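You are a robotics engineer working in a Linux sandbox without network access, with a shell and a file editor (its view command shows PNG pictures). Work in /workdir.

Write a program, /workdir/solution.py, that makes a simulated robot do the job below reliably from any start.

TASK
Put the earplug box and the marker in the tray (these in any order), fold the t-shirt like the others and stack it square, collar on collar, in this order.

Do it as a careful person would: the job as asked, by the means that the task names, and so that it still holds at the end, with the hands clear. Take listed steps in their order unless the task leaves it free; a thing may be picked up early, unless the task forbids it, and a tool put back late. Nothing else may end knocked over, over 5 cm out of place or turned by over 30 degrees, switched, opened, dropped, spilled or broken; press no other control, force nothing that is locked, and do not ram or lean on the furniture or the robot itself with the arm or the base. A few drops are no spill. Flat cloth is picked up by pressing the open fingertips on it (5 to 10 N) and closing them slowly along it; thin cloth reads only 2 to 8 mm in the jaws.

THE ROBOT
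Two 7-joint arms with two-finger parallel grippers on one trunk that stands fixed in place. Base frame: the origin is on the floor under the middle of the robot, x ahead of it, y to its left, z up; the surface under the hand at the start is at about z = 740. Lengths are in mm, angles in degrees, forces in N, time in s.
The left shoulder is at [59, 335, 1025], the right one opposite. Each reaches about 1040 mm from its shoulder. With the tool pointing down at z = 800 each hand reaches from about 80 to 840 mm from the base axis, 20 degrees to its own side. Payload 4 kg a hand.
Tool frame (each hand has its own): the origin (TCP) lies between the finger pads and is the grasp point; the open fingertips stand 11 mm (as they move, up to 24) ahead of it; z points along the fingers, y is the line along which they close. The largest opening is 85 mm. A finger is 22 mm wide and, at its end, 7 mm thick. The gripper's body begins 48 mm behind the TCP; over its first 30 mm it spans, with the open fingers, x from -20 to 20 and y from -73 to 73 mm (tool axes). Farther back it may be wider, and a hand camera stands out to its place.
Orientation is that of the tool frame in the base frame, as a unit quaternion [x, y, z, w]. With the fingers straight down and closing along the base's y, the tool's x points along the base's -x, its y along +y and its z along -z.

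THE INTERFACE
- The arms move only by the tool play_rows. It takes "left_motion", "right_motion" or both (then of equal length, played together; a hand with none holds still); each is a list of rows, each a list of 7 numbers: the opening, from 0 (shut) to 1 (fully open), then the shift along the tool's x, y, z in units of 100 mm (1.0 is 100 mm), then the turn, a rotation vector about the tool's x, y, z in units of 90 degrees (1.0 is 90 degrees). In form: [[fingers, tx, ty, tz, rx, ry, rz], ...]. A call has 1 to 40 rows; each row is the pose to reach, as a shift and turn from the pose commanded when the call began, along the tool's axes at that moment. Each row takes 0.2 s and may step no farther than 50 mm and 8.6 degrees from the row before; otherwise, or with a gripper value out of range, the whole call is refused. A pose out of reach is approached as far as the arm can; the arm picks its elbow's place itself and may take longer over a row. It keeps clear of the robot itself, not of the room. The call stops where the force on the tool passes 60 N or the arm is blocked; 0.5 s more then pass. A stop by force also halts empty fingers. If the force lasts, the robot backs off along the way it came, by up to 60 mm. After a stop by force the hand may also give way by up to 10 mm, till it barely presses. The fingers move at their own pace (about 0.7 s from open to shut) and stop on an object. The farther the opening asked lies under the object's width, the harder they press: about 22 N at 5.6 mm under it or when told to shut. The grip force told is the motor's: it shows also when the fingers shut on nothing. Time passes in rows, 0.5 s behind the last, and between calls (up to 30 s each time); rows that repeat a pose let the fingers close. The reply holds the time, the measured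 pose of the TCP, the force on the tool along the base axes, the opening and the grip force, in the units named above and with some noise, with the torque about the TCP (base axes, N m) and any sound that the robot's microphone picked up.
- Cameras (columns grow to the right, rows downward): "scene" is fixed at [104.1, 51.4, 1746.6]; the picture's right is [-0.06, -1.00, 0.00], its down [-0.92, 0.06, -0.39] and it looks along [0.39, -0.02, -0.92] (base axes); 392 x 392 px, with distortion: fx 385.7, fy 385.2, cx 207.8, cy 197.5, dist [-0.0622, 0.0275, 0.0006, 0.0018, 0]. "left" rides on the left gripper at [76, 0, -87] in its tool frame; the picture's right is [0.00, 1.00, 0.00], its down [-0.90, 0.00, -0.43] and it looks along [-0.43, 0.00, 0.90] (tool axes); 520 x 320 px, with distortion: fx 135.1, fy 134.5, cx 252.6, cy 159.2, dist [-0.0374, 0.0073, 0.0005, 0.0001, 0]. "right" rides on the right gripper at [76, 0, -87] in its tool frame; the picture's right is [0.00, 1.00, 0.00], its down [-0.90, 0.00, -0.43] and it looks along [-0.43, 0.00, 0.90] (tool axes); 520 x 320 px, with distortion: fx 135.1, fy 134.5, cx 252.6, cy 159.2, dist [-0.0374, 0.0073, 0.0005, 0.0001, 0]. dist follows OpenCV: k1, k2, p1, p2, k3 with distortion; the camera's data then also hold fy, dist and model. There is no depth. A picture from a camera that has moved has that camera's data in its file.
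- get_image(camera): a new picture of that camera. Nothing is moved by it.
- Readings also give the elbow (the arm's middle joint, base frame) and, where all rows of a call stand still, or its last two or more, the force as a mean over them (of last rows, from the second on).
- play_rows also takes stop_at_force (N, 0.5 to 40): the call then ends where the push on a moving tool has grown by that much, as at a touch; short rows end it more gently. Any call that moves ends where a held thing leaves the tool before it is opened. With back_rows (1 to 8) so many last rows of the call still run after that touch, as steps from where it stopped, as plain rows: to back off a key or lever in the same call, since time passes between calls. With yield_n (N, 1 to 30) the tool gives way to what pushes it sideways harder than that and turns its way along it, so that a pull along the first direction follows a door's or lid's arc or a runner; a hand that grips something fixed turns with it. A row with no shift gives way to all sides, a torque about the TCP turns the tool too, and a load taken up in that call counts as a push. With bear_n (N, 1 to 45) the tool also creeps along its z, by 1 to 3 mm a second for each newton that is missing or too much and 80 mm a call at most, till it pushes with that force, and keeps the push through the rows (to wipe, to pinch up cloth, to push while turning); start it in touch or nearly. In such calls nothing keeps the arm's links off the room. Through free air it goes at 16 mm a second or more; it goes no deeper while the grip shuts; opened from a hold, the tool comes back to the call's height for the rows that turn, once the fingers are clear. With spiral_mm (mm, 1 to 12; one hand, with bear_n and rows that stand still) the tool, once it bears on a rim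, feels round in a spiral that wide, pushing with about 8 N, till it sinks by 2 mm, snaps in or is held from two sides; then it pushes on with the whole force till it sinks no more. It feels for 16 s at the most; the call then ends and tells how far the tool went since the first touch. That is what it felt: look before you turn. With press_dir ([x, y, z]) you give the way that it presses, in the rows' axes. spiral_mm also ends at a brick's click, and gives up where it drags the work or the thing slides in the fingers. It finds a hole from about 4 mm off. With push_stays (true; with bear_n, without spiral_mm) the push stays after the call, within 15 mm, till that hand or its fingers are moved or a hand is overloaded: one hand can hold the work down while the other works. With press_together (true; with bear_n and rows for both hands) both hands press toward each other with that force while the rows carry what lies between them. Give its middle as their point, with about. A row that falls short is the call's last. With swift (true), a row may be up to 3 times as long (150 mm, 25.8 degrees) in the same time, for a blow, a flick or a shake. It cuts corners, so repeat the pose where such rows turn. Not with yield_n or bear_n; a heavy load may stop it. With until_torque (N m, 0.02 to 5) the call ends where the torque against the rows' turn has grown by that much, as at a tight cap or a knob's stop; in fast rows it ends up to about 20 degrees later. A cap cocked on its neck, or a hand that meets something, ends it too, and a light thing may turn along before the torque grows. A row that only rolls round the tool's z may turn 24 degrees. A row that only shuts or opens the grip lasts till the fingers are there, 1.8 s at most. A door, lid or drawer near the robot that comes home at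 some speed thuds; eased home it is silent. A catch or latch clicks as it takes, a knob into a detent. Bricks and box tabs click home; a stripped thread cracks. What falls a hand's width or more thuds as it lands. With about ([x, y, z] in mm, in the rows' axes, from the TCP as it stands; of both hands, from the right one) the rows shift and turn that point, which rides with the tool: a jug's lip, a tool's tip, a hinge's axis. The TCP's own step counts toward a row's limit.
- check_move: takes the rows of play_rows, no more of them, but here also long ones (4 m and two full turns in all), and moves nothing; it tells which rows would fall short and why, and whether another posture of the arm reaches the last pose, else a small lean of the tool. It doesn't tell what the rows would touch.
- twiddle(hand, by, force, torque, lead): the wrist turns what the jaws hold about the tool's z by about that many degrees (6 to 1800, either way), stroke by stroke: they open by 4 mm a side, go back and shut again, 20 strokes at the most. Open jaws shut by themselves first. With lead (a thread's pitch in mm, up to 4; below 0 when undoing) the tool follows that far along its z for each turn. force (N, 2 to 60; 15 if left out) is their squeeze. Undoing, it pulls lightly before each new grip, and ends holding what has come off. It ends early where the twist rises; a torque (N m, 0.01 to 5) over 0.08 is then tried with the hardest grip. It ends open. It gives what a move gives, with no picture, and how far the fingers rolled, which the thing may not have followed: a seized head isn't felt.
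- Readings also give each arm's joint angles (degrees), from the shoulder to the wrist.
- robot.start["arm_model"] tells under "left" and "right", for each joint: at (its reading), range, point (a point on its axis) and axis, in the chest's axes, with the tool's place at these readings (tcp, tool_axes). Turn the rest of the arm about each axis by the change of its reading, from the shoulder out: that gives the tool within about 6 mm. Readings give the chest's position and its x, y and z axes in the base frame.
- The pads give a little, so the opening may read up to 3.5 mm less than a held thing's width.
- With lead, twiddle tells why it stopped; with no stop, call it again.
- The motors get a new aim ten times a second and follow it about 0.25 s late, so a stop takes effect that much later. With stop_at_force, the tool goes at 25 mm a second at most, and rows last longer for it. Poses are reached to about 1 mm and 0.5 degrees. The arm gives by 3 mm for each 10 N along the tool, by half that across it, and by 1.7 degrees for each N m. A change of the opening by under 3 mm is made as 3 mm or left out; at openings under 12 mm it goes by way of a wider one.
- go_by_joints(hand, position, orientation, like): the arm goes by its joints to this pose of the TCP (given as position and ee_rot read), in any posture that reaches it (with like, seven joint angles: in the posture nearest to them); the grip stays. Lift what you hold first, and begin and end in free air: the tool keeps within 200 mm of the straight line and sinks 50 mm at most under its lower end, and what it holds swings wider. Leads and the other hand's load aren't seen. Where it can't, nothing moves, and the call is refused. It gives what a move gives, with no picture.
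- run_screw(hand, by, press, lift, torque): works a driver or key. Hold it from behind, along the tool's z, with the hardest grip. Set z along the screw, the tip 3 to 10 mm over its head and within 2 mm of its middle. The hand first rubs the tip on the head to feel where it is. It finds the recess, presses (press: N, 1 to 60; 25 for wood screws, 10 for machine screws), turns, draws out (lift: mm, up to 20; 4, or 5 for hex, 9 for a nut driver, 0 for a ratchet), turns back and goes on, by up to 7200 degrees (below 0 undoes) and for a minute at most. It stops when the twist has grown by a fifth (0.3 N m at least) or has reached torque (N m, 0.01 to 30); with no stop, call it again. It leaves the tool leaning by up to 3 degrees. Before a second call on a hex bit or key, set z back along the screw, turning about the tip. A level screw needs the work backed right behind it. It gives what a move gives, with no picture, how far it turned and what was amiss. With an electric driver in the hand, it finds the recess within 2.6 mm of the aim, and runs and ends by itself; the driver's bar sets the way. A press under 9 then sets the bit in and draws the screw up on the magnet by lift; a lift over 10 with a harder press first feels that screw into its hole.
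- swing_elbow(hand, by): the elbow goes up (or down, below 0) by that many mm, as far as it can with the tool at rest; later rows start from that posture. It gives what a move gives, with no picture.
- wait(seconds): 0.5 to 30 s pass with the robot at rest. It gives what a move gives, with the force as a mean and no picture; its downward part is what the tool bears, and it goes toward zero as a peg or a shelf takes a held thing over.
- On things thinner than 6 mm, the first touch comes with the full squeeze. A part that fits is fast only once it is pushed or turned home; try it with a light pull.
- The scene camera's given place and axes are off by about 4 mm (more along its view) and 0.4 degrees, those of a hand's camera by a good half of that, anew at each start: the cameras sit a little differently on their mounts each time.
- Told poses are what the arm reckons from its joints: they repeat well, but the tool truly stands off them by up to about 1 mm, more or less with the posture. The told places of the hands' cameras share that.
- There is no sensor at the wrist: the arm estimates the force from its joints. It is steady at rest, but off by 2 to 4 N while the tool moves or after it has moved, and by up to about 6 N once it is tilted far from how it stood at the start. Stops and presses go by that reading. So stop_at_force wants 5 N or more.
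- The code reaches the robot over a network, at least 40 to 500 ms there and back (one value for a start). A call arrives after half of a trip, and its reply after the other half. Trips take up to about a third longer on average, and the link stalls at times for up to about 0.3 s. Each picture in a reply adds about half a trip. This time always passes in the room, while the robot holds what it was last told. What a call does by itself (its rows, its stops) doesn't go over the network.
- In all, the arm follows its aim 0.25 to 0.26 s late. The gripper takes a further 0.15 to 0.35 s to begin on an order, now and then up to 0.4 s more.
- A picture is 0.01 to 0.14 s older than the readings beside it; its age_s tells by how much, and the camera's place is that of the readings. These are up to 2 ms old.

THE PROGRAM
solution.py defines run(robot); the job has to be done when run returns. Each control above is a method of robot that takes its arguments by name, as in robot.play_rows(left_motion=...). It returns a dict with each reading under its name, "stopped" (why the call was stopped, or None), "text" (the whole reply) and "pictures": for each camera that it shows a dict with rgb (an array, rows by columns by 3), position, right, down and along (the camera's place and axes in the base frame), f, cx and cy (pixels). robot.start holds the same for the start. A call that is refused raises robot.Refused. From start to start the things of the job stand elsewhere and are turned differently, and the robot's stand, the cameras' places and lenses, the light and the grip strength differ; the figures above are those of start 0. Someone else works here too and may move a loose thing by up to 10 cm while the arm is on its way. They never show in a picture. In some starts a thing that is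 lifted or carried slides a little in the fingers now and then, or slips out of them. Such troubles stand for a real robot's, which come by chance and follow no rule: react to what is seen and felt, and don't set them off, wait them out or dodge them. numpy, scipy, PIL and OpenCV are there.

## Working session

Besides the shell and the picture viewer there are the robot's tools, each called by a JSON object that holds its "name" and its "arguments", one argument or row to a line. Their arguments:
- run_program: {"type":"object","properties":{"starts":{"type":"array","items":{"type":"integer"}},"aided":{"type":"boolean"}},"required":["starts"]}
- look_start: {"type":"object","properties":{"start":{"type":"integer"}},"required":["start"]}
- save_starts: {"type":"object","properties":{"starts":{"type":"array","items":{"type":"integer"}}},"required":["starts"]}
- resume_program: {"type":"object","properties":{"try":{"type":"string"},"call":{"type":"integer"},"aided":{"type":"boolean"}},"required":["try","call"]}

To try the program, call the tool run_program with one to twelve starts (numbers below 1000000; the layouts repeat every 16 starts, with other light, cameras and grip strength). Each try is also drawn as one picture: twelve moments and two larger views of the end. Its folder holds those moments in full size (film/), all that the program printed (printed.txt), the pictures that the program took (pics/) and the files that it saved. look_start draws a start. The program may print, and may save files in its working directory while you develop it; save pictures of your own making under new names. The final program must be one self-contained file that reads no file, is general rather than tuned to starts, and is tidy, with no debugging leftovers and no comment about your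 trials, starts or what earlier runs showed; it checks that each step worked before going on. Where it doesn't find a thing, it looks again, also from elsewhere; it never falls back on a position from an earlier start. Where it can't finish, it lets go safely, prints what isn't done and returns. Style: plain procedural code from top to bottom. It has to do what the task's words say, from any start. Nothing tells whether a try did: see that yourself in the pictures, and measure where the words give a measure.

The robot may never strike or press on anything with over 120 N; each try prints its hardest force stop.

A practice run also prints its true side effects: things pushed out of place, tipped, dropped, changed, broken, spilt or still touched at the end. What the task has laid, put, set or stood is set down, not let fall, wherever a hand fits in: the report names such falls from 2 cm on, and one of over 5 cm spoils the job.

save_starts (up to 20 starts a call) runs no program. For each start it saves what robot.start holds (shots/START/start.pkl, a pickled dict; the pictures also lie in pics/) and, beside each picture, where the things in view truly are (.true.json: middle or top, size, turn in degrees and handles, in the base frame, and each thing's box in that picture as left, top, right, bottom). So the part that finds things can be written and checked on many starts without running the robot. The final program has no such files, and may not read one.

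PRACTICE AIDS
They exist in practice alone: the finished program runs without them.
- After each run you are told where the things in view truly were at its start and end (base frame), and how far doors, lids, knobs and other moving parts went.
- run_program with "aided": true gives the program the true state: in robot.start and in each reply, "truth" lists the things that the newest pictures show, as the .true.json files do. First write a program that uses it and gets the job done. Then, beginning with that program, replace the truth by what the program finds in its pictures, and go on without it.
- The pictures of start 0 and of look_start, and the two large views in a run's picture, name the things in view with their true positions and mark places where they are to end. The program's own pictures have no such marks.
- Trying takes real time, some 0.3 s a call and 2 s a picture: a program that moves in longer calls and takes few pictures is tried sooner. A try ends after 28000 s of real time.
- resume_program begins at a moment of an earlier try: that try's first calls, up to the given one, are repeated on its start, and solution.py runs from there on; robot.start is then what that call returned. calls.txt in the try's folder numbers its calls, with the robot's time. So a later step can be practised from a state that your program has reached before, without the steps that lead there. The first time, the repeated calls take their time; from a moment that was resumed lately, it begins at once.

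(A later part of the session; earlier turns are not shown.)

View /tmp/s1.png

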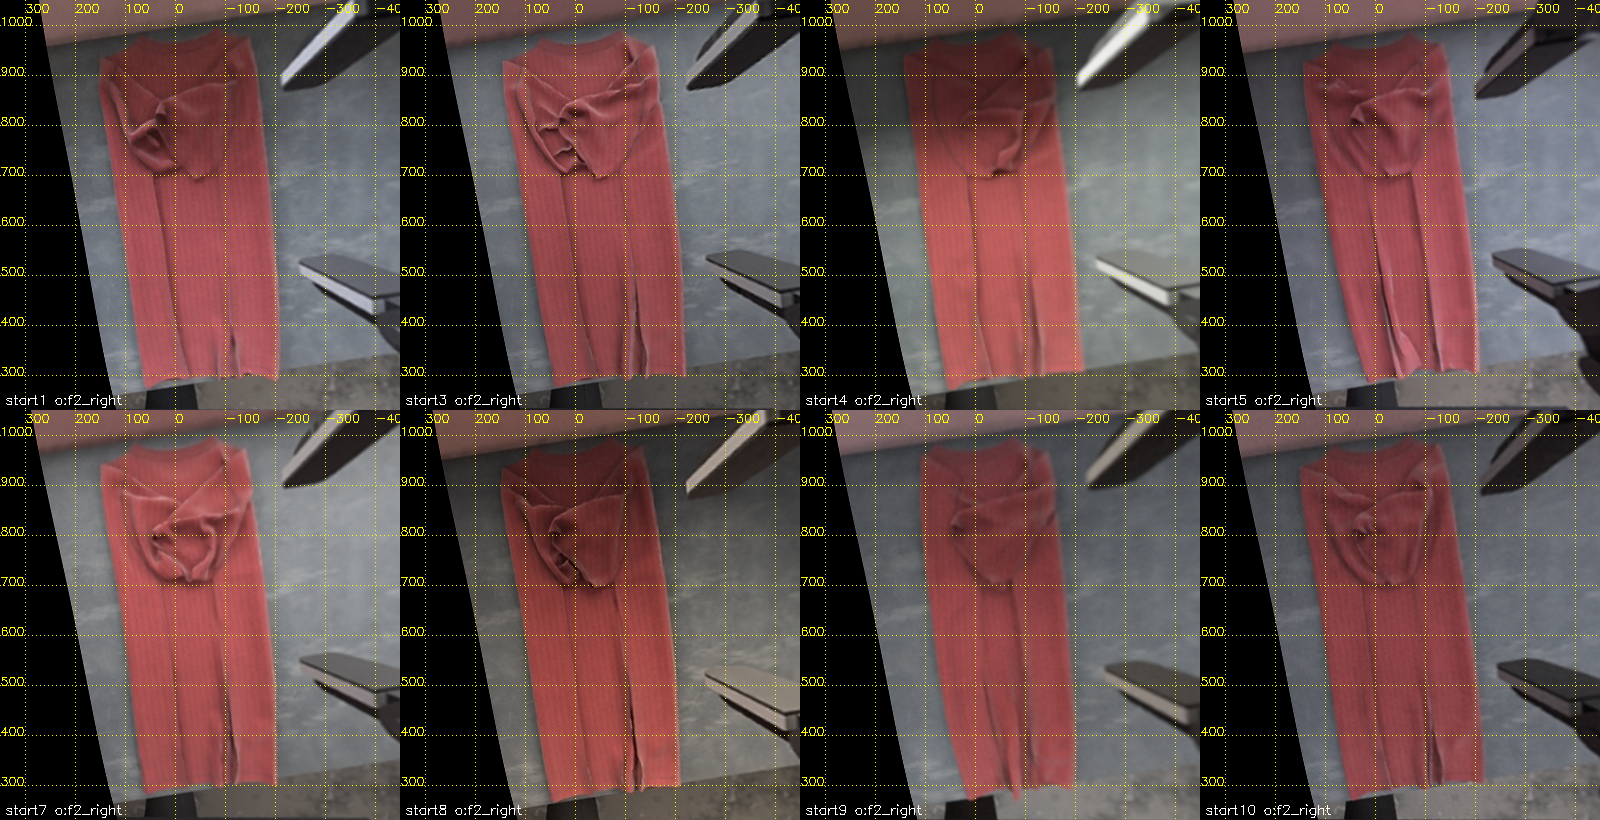

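View /tmp/s2.png

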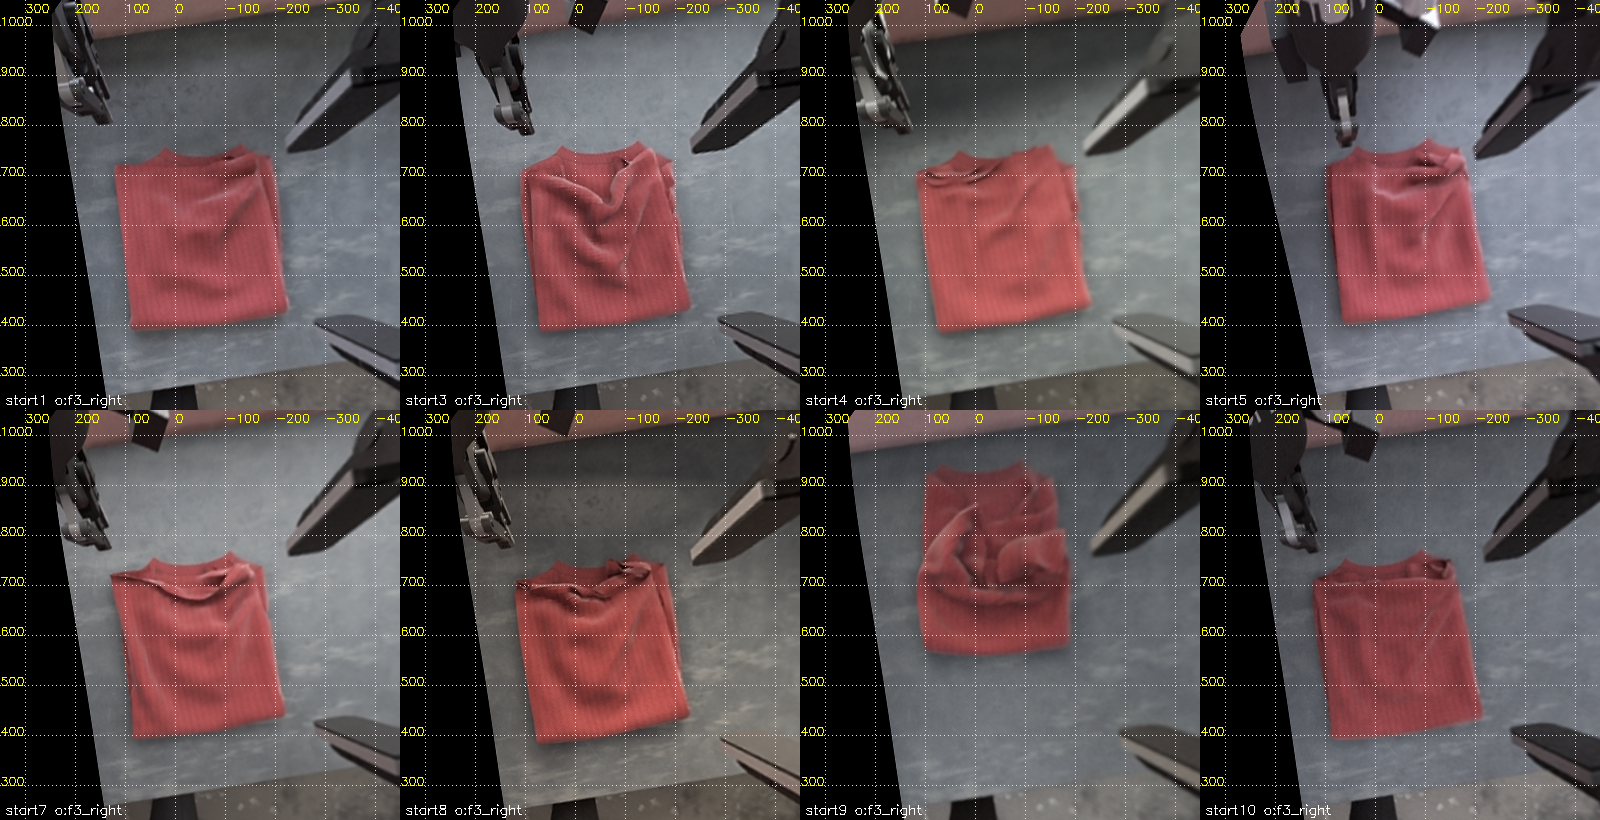

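```bash
cd /workdir; for s in 1 4 5 7 8 9 10; do echo == $s; grep -n -B1 '!!' runs/006_start$s/log.txt | cut -c1-210 | grep -v '^--' | head -14; done;  python3 dev/show.py 006_start1 4 run=006_start1 pinchp_right hang_scene hang_left heldp_right run=006_start7 pinchp_right hang_scene hang_left heldp_right run=006_start8 pinchp_right heldf_left f4_right heldp_right
```

```text
== 1
48-#52 t=125.3 real 24 n=7  | l [724, 89, 863, -83, 0, 0] e[-1, 0, 1] F[0, 1, -1] w23.9 | r [750, -120, 851, 98, 0, 1] e[-2, -1, -11] F[2, 0, -1] w23.9
49:     !! right hand out of reach, approached as far as the arm can: row 7 (row 7: joint 4 at its end (1 is at the shoulder); short by 11.0 mm and 0.0 degrees) [17.3, 68.7, -18.2, 19.6, 17.1, 92.1, 59.3] [16.6
50-#53 t=126.6 real 2 n=11  | l [724, 89, 881, -83, 1, 0] e[324, -191, -49] F[0, 1, -1] w23.9 | r [749, -120, 863, 98, 1, 1] e[-1, 0, -37] F[1, 1, -1] w23.9
51:     !! right hand out of reach, approached as far as the arm can: row 1 (row 1: joint 4 at its end (1 is at the shoulder); short by 13.0 mm and 0.0 degrees) [17.9, 69.2, -17.9, 15.0, 17.0, 96.0, 60.1] [16.6
63-#67 t=156.8 real 21 n=6  | r [713, -868, 871, 2, 23, -8] e[-1, 2, -30] F[2, 0, 1] w40.0
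64:     !! right hand out of reach, approached as far as the arm can: row 5 (row 5: joint 4 at its end (1 is at the shoulder); short by 11.0 mm and 0.0 degrees) [17.9, 69.2, -17.9, 14.8, 17.0, 96.2, 60.1] [-43.
65-#68 t=158.9 real 2 n=14  | r [711, -868, 890, 2, 23, -8] e[67, -258, -130] F[2, -1, 1] w40.0
66:     !! right hand out of reach, approached as far as the arm can: row 1 (row 1: joint 4 at its end (1 is at the shoulder); short by 10.0 mm and 0.0 degrees) [17.9, 69.2, -17.9, 14.8, 17.0, 96.2, 60.1] [-43.
== 4
48-#52 t=106.7 real 22 n=7  | l [724, 97, 842, -81, 0, 0] e[0, -1, -20] F[0, 1, 1] w23.6 | r [757, -124, 822, 99, 1, 0] e[-1, -1, -40] F[-2, 1, -4] w23.9
49:     !! right hand out of reach, approached as far as the arm can: row 6 (row 6: joint 4 at its end (1 is at the shoulder); short by 20.0 mm and 0.0 degrees) [13.1, 70.5, -37.8, 23.8, 35.3, 90.2, 53.8] [15.9
50-#53 t=107.8 real 8 n=11  | l [724, 97, 872, -81, 0, 0] e[324, -183, -58] F[0, 1, 2] w23.6 | r [756, -124, 841, 99, 1, 0] e[-1, 0, -59] F[-2, 2, -4] w23.9
51:     !! right hand out of reach, approached as far as the arm can: row 1 (row 1: joint 4 at its end (1 is at the shoulder); short by 20.0 mm and 0.0 degrees) [14.5, 70.0, -37.4, 18.3, 35.0, 95.0, 55.7] [15.8
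54-#57 t=112.4 real 2 n=5  | r [662, -39, 934, 99, -5, 0] e[-51, -14, 34] F[-4, 0, 0] w59.3
55:     !! right hand out of reach, approached as far as the arm can: row 4 (row 4: joint 4 at its end (1 is at the shoulder); short by 25.0 mm and 1.0 degrees) [14.5, 70.0, -37.4, 18.4, 35.0, 95.0, 55.7] [24.3
56-#58 t=113.7 real 2 n=6  | r [665, -39, 927, 99, -5, 0] e[-49, -14, 174] F[-1, 1, -2] w53.2
57:     !! right hand out of reach, approached as far as the arm can: row 1 (row 1: joint 4 at its end (1 is at the shoulder); short by 28.0 mm and 1.0 degrees) [14.5, 70.0, -37.4, 18.4, 35.0, 95.0, 55.6] [24.2
66-#68 t=133.9 real 2 n=6  | r [816, -712, 832, -89, 19, -10] e[-4, 0, -69] F[-3, 2, -3] w40.1
67:     !! right hand out of reach, approached as far as the arm can: row 3 (row 3: joint 4 at its end (1 is at the shoulder); short by 10.0 mm and 0.0 degrees) [14.5, 70.0, -37.3, 18.4, 34.9, 95.0, 55.7] [-26.
68-#69 t=135.3 real 1 n=26  | r [815, -711, 854, -89, 19, -10] e[227, -125, -166] F[-2, 1, -3] w40.1
69:     !! right hand out of reach, approached as far as the arm can: row 1 (row 1: joint 4 at its end (1 is at the shoulder); short by 11.0 mm and 0.0 degrees) [14.5, 70.0, -37.3, 18.4, 34.9, 95.0, 55.7] [-26.
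== 5
48-#52 t=111.3 real 18 n=7  | l [744, 64, 777, -82, 0, -1] e[6, 0, -85] F[-14, 20, -6] w24.3 | r [759, -119, 785, 97, 0, 1] e[-7, -10, -77] F[14, -17, 4] w24.0
49:     !! left hand out of reach, approached as far as the arm can: row 4 (row 4: joint 4 at its end (1 is at the shoulder); short by 11.0 mm and 0.0 degrees) [19.7, 81.9, -28.8, 5.4, 27.7, 92.5, 59.7] [16.3, 
50:     !! right hand out of reach, approached as far as the arm can: row 4 (row 4: joint 4 at its end (1 is at the shoulder); short by 17.0 mm and 0.0 degrees) [19.7, 81.9, -28.8, 5.4, 27.7, 92.5, 59.7] [16.3,
51-#53 t=112.4 real 6 n=13  | l [747, 63, 802, -82, 1, -2] e[347, -217, -128] F[-12, 22, -5] w24.3 | r [755, -118, 811, 97, 0, 2] e[-4, 1, -89] F[12, -20, 3] w24.0
52:     !! left hand out of reach, approached as far as the arm can: row 1 (row 1: joint 4 at its end (1 is at the shoulder); short by 21.0 mm and 0.0 degrees) [20.2, 80.9, -28.7, 2.8, 27.4, 94.9, 60.5] [16.5, 
53:     !! right hand out of reach, approached as far as the arm can: row 1 (row 1: joint 4 at its end (1 is at the shoulder); short by 10.0 mm and 0.0 degrees) [20.2, 80.9, -28.7, 2.8, 27.4, 94.9, 60.5] [16.5,
56-#57 t=116.8 real 2 n=5  | r [645, -42, 940, 100, -3, -2] e[-76, -6, 40] F[-2, -4, 3] w65.9
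57:     !! right hand out of reach, approached as far as the arm can: row 3 (row 3: the arm would meet the other arm; short by 4.0 mm and 0.0 degrees) [21.5, 80.1, -28.1, 1.3, 27.8, 98.4, 58.0] [17.7, 65.4, -59
58-#58 t=118.1 real 1 n=6  | r [645, -42, 939, 100, -3, -2] e[-76, -5, 186] F[1, -3, 0] w53.1
59:     !! right hand out of reach, approached as far as the arm can: row 1 (row 1: the arm would meet the other arm; short by 41.0 mm and 1.0 degrees) [21.6, 79.9, -28.1, 1.5, 27.8, 98.0, 58.1] [18.0, 65.5, -5
68-#68 t=141.4 real 2 n=6  | r [785, -720, 841, -85, 15, -9] e[-2, 1, -60] F[0, 0, -1] w40.0
69:     !! right hand out of reach, approached as far as the arm can: row 4 (row 4: joint 4 at its end (1 is at the shoulder); short by 20.0 mm and 0.0 degrees) [21.4, 79.3, -27.9, 3.1, 27.9, 97.3, 57.5] [-28.4
70-#69 t=142.6 real 1 n=25  | r [783, -719, 863, -85, 16, -8] e[237, -107, -157] F[1, -1, -1] w40.0
71:     !! right hand out of reach, approached as far as the arm can: row 1 (row 1: joint 4 at its end (1 is at the shoulder); short by 23.0 mm and 0.0 degrees) [21.4, 79.3, -27.9, 3.1, 27.9, 97.4, 57.5] [-28.6
== 7
48-#52 t=104.0 real 20 n=7  | l [722, 103, 821, -81, 0, 0] e[0, 0, -41] F[-1, 2, -2] w24.3 | r [753, -109, 801, 98, 0, 0] e[-1, -1, -61] F[0, 1, 0] w23.9
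49:     !! right hand out of reach, approached as far as the arm can: row 5 (row 5: joint 4 at its end (1 is at the shoulder); short by 20.0 mm and 0.0 degrees) [15.3, 68.2, -17.5, 28.7, 16.6, 84.3, 57.8] [17.4
50-#53 t=105.4 real 6 n=12  | l [722, 104, 849, -81, 0, 0] e[322, -176, -81] F[0, 2, -2] w24.3 | r [752, -109, 823, 98, 0, 0] e[-2, 0, -77] F[1, 0, 0] w23.9
51:     !! right hand out of reach, approached as far as the arm can: row 1 (row 1: joint 4 at its end (1 is at the shoulder); short by 11.0 mm and 0.0 degrees) [15.7, 67.4, -17.4, 25.3, 16.4, 88.4, 58.4] [17.3
== 8
48-#52 t=116.4 real 16 n=7  | l [724, 97, 822, -81, 0, 0] e[0, 0, -40] F[2, 0, -1] w24.5 | r [755, -112, 812, 99, 1, 0] e[-2, 0, -50] F[-1, 1, 0] w24.1
49:     !! right hand out of reach, approached as far as the arm can: row 5 (row 5: joint 4 at its end (1 is at the shoulder); short by 11.0 mm and 0.0 degrees) [13.2, 71.8, -36.5, 24.3, 34.3, 88.7, 53.6] [16.8
50-#53 t=117.5 real 2 n=11  | l [724, 97, 861, -81, 0, 0] e[324, -183, -69] F[1, -1, -1] w24.5 | r [753, -113, 834, 99, 1, 0] e[-2, -1, -66] F[-1, 0, 1] w24.1
51:     !! right hand out of reach, approached as far as the arm can: row 1 (row 1: joint 4 at its end (1 is at the shoulder); short by 22.0 mm and 0.0 degrees) [14.7, 70.8, -36.1, 18.1, 33.8, 94.6, 55.6] [16.5
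58-#62 t=139.9 real 116 n=23  | l [670, 21, 964, 9, 0, 0] e[-44, 253, 202] F[0, 0, -1] w6.1 | r [449, -3, 990, 9, 0, 0] e[-43, 265, 228] F[-1, 0, -1] w7.1
59:     !! left hand out of reach, approached as far as the arm can: row 10 (row 10: joint 3, 4, 5 at its end (1 is at the shoulder); short by 29.0 mm and 1.0 degrees) [27.5, 69.4, -102.9, 1.2, 102.4, 110.7, -3
63-#67 t=149.9 real 3 n=16  | l [718, -270, 881, 9, 23, -20] e[318, -550, -49] F[0, -1, -1] w39.4 | r [498, -307, 900, 9, 0, 0] e[0, 0, 0] F[-2, -1, 0] w40.1
64:     !! left hand out of reach, approached as far as the arm can: row 1 (row 1: joint 4 at its end (1 is at the shoulder); short by 20.0 mm and 0.0 degrees) [43.0, 80.1, -106.1, 2.3, 108.2, 70.0, -54.8] [-10
65-#68 t=151.4 real 2 n=12  | r [520, -261, 927, 31, 0, 0] e[-68, -141, -83] F[-1, -1, 0] w55.8
66:     !! right hand out of reach, approached as far as the arm can: row 4 (row 4: the arm would meet the other arm; short by 21.0 mm and 8.0 degrees) [43.4, 79.9, -106.3, 1.1, 108.1, 69.9, -54.1] [-7.7, 28.5,
68-#71 t=153.8 real 2 n=5  | r [521, -261, 927, 31, 0, 0] e[-73, -70, 27] F[-2, -2, 0] w78.5
69:     !! right hand out of reach, approached as far as the arm can: row 1 (row 1: the arm would meet the other arm; short by 18.0 mm and 6.0 degrees) [43.4, 79.9, -106.3, 1.1, 108.1, 69.9, -54.1] [-7.7, 28.5,
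70-#72 t=155.3 real 2 n=8  | r [521, -261, 927, 31, 0, 0] e[-73, -70, 171] F[-2, -2, 0] w53.7
71:     !! right hand out of reach, approached as far as the arm can: row 1 (row 1: the arm would meet the other arm; short by 25.0 mm and 6.0 degrees) [43.4, 79.9, -106.3, 1.1, 108.1, 69.9, -54.1] [-7.7, 28.5,
== 9
43-#45 t=110.6 real 61 n=10 stopped in row 5 (right hand): the force on the tool passed its limit at 64 N (the readings are from after the stop) (hand on the other arm); the commanded pose is now the measured o
44:     !! stops so far: 1, the hardest at 64 N [14.7, 37.5, -57.8, 116.3, 48.8, 50.8, -16.1] [-17.9, 35.5, -65.2, 124.5, 38.8, 43.6, 26.0]
46-#48 t=115.9 real 52 n=24  | l [702, 65, 945, -82, 1, 0] e[-155, -16, 183] F[-22, 25, -10] w6.5 | r [708, -118, 962, 96, -1, 1] e[-174, -40, 200] F[21, -27, 9] w3.2
47:     !! left hand out of reach, approached as far as the arm can: row 15 (row 15: joint 4 at its end (1 is at the shoulder); short by 8.0 mm and 0.0 degrees) [21.3, 69.4, -48.9, 4.3, 47.9, 106.8, 57.5] [17.9
48:     !! right hand out of reach, approached as far as the arm can: row 15 (row 15: joint 4 at its end (1 is at the shoulder); short by 6.0 mm and 0.0 degrees) [21.3, 69.4, -48.9, 4.3, 47.9, 106.8, 57.5] [17.
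49:     !! stops so far: 1, the hardest at 64 N [21.3, 69.4, -48.9, 4.3, 47.9, 106.8, 57.5] [17.9, 69.3, -49.3, -0.2, 48.2, 111.2, 78.2]
51-#51 t=118.9 real 19 n=6  | l [705, 69, 937, -81, 0, -1] e[-152, -11, 175] F[-10, 21, -3] w5.9 | r [719, -113, 955, 97, 1, 1] e[-163, -35, 193] F[12, -21, 3] w4.3
52:     !! left hand out of reach, approached as far as the arm can: row 1 (row 1: joint 4 at its end (1 is at the shoulder); short by 29.0 mm and 0.0 degrees) [20.9, 70.4, -48.9, 3.3, 47.6, 106.9, 57.1] [18.4,
53:     !! right hand out of reach, approached as far as the arm can: row 1 (row 1: joint 4 at its end (1 is at the shoulder); short by 34.0 mm and 0.0 degrees) [20.9, 70.4, -48.9, 3.3, 47.6, 106.9, 57.1] [18.4
54:     !! stops so far: 1, the hardest at 64 N [20.9, 70.4, -48.9, 3.3, 47.6, 106.9, 57.1] [18.4, 69.8, -48.7, 0.0, 48.4, 108.9, 78.7]
55-#52 t=120.5 real 22 n=17  | l [713, 69, 928, -82, 1, 0] e[-193, -19, 66] F[-14, 22, -5] w23.9 | r [718, -114, 948, 96, 0, 1] e[-213, -43, 86] F[17, -22, 6] w23.6
56:     !! left hand out of reach, approached as far as the arm can: row 1 (row 1: joint 4 at its end (1 is at the shoulder); short by 12.0 mm and 0.0 degrees) [20.7, 71.0, -48.6, 3.8, 47.7, 105.2, 57.9] [18.4,
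57:     !! right hand out of reach, approached as far as the arm can: row 1 (row 1: joint 4 at its end (1 is at the shoulder); short by 18.0 mm and 0.0 degrees) [20.7, 71.0, -48.6, 3.8, 47.7, 105.2, 57.9] [18.4
58:     !! stops so far: 1, the hardest at 64 N [20.7, 71.0, -48.6, 3.8, 47.7, 105.2, 57.9] [18.4, 70.5, -48.6, -0.2, 48.4, 109.1, 78.2]
== 10
48-#52 t=110.0 real 16 n=7  | l [731, 94, 801, -81, 0, 0] e[0, 0, -61] F[1, 1, 0] w23.8 | r [760, -121, 792, 99, 0, 0] e[-4, -1, -70] F[2, 0, -3] w23.8
49:     !! right hand out of reach, approached as far as the arm can: row 4 (row 4: joint 4 at its end (1 is at the shoulder); short by 11.0 mm and 0.0 degrees) [16.7, 72.9, -16.7, 21.3, 16.0, 87.1, 58.1] [16.3
50-#53 t=111.2 real 4 n=12  | l [731, 94, 835, -81, 0, 0] e[331, -186, -95] F[-1, -2, 1] w23.8 | r [759, -122, 816, 99, 1, 0] e[-1, -1, -84] F[0, -2, -3] w23.8
51:     !! right hand out of reach, approached as far as the arm can: row 1 (row 1: joint 4 at its end (1 is at the shoulder); short by 12.0 mm and 0.0 degrees) [17.2, 72.2, -16.6, 16.6, 15.8, 92.1, 58.9] [16.2
58-#62 t=132.1 real 93 n=23  | l [675, 41, 976, 9, 0, 0] e[-42, 257, 214] F[0, -2, 0] w6.9 | r [445, 7, 983, 9, 0, 0] e[-41, 259, 221] F[1, 0, -2] w6.9
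59:     !! left hand out of reach, approached as far as the arm can: row 10 (row 10: joint 4 at its end (1 is at the shoulder); short by 10.0 mm and 0.0 degrees) [25.2, 68.1, -70.8, 1.1, 70.3, 111.2, -35.3] [38
62-#66 t=137.9 real 3 n=7  | l [722, -254, 852, 9, 22, -18] e[-1, 2, -10] F[0, -1, 1] w39.9 | r [491, -292, 862, 9, 0, 0] e[-1, 0, 0] F[1, -2, -2] w40.3
63:     !! left hand out of reach, approached as far as the arm can: row 7 (row 7: joint 4 at its end (1 is at the shoulder); short by 11.0 mm and 0.0 degrees) [41.8, 81.4, -70.4, 1.1, 71.7, 70.0, -51.8] [2.2, 
64-#67 t=139.1 real 1 n=16  | l [721, -252, 876, 9, 22, -18] e[321, -532, -54] F[-1, 1, 0] w39.9 | r [491, -292, 900, 9, 0, 0] e[0, 0, 0] F[1, -1, -2] w40.3
65:     !! left hand out of reach, approached as far as the arm can: row 2 (row 2: joint 4 at its end (1 is at the shoulder); short by 25.0 mm and 0.0 degrees) [41.8, 79.6, -70.0, 1.1, 71.3, 71.3, -51.7] [2.0, 
66-#68 t=140.6 real 2 n=12  | r [519, -241, 931, 34, 0, 0] e[-69, -131, -79] F[2, -1, -3] w55.4
67:     !! right hand out of reach, approached as far as the arm can: row 4 (row 4: the arm would meet the other arm; short by 12.0 mm and 5.0 degrees) [41.8, 79.6, -70.0, 1.1, 71.3, 71.3, -51.7] [3.8, 26.7, -1
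69-#71 t=142.5 real 1 n=5  | r [518, -241, 930, 34, 0, 0] e[-72, -154, 30] F[2, -1, -3] w78.5
70:     !! right hand out of reach, approached as far as the arm can: row 1 (row 1: the arm would meet the other arm; short by 33.0 mm and 7.0 degrees) [41.8, 79.6, -70.0, 1.1, 71.3, 71.3, -51.7] [3.8, 26.7, -1
```

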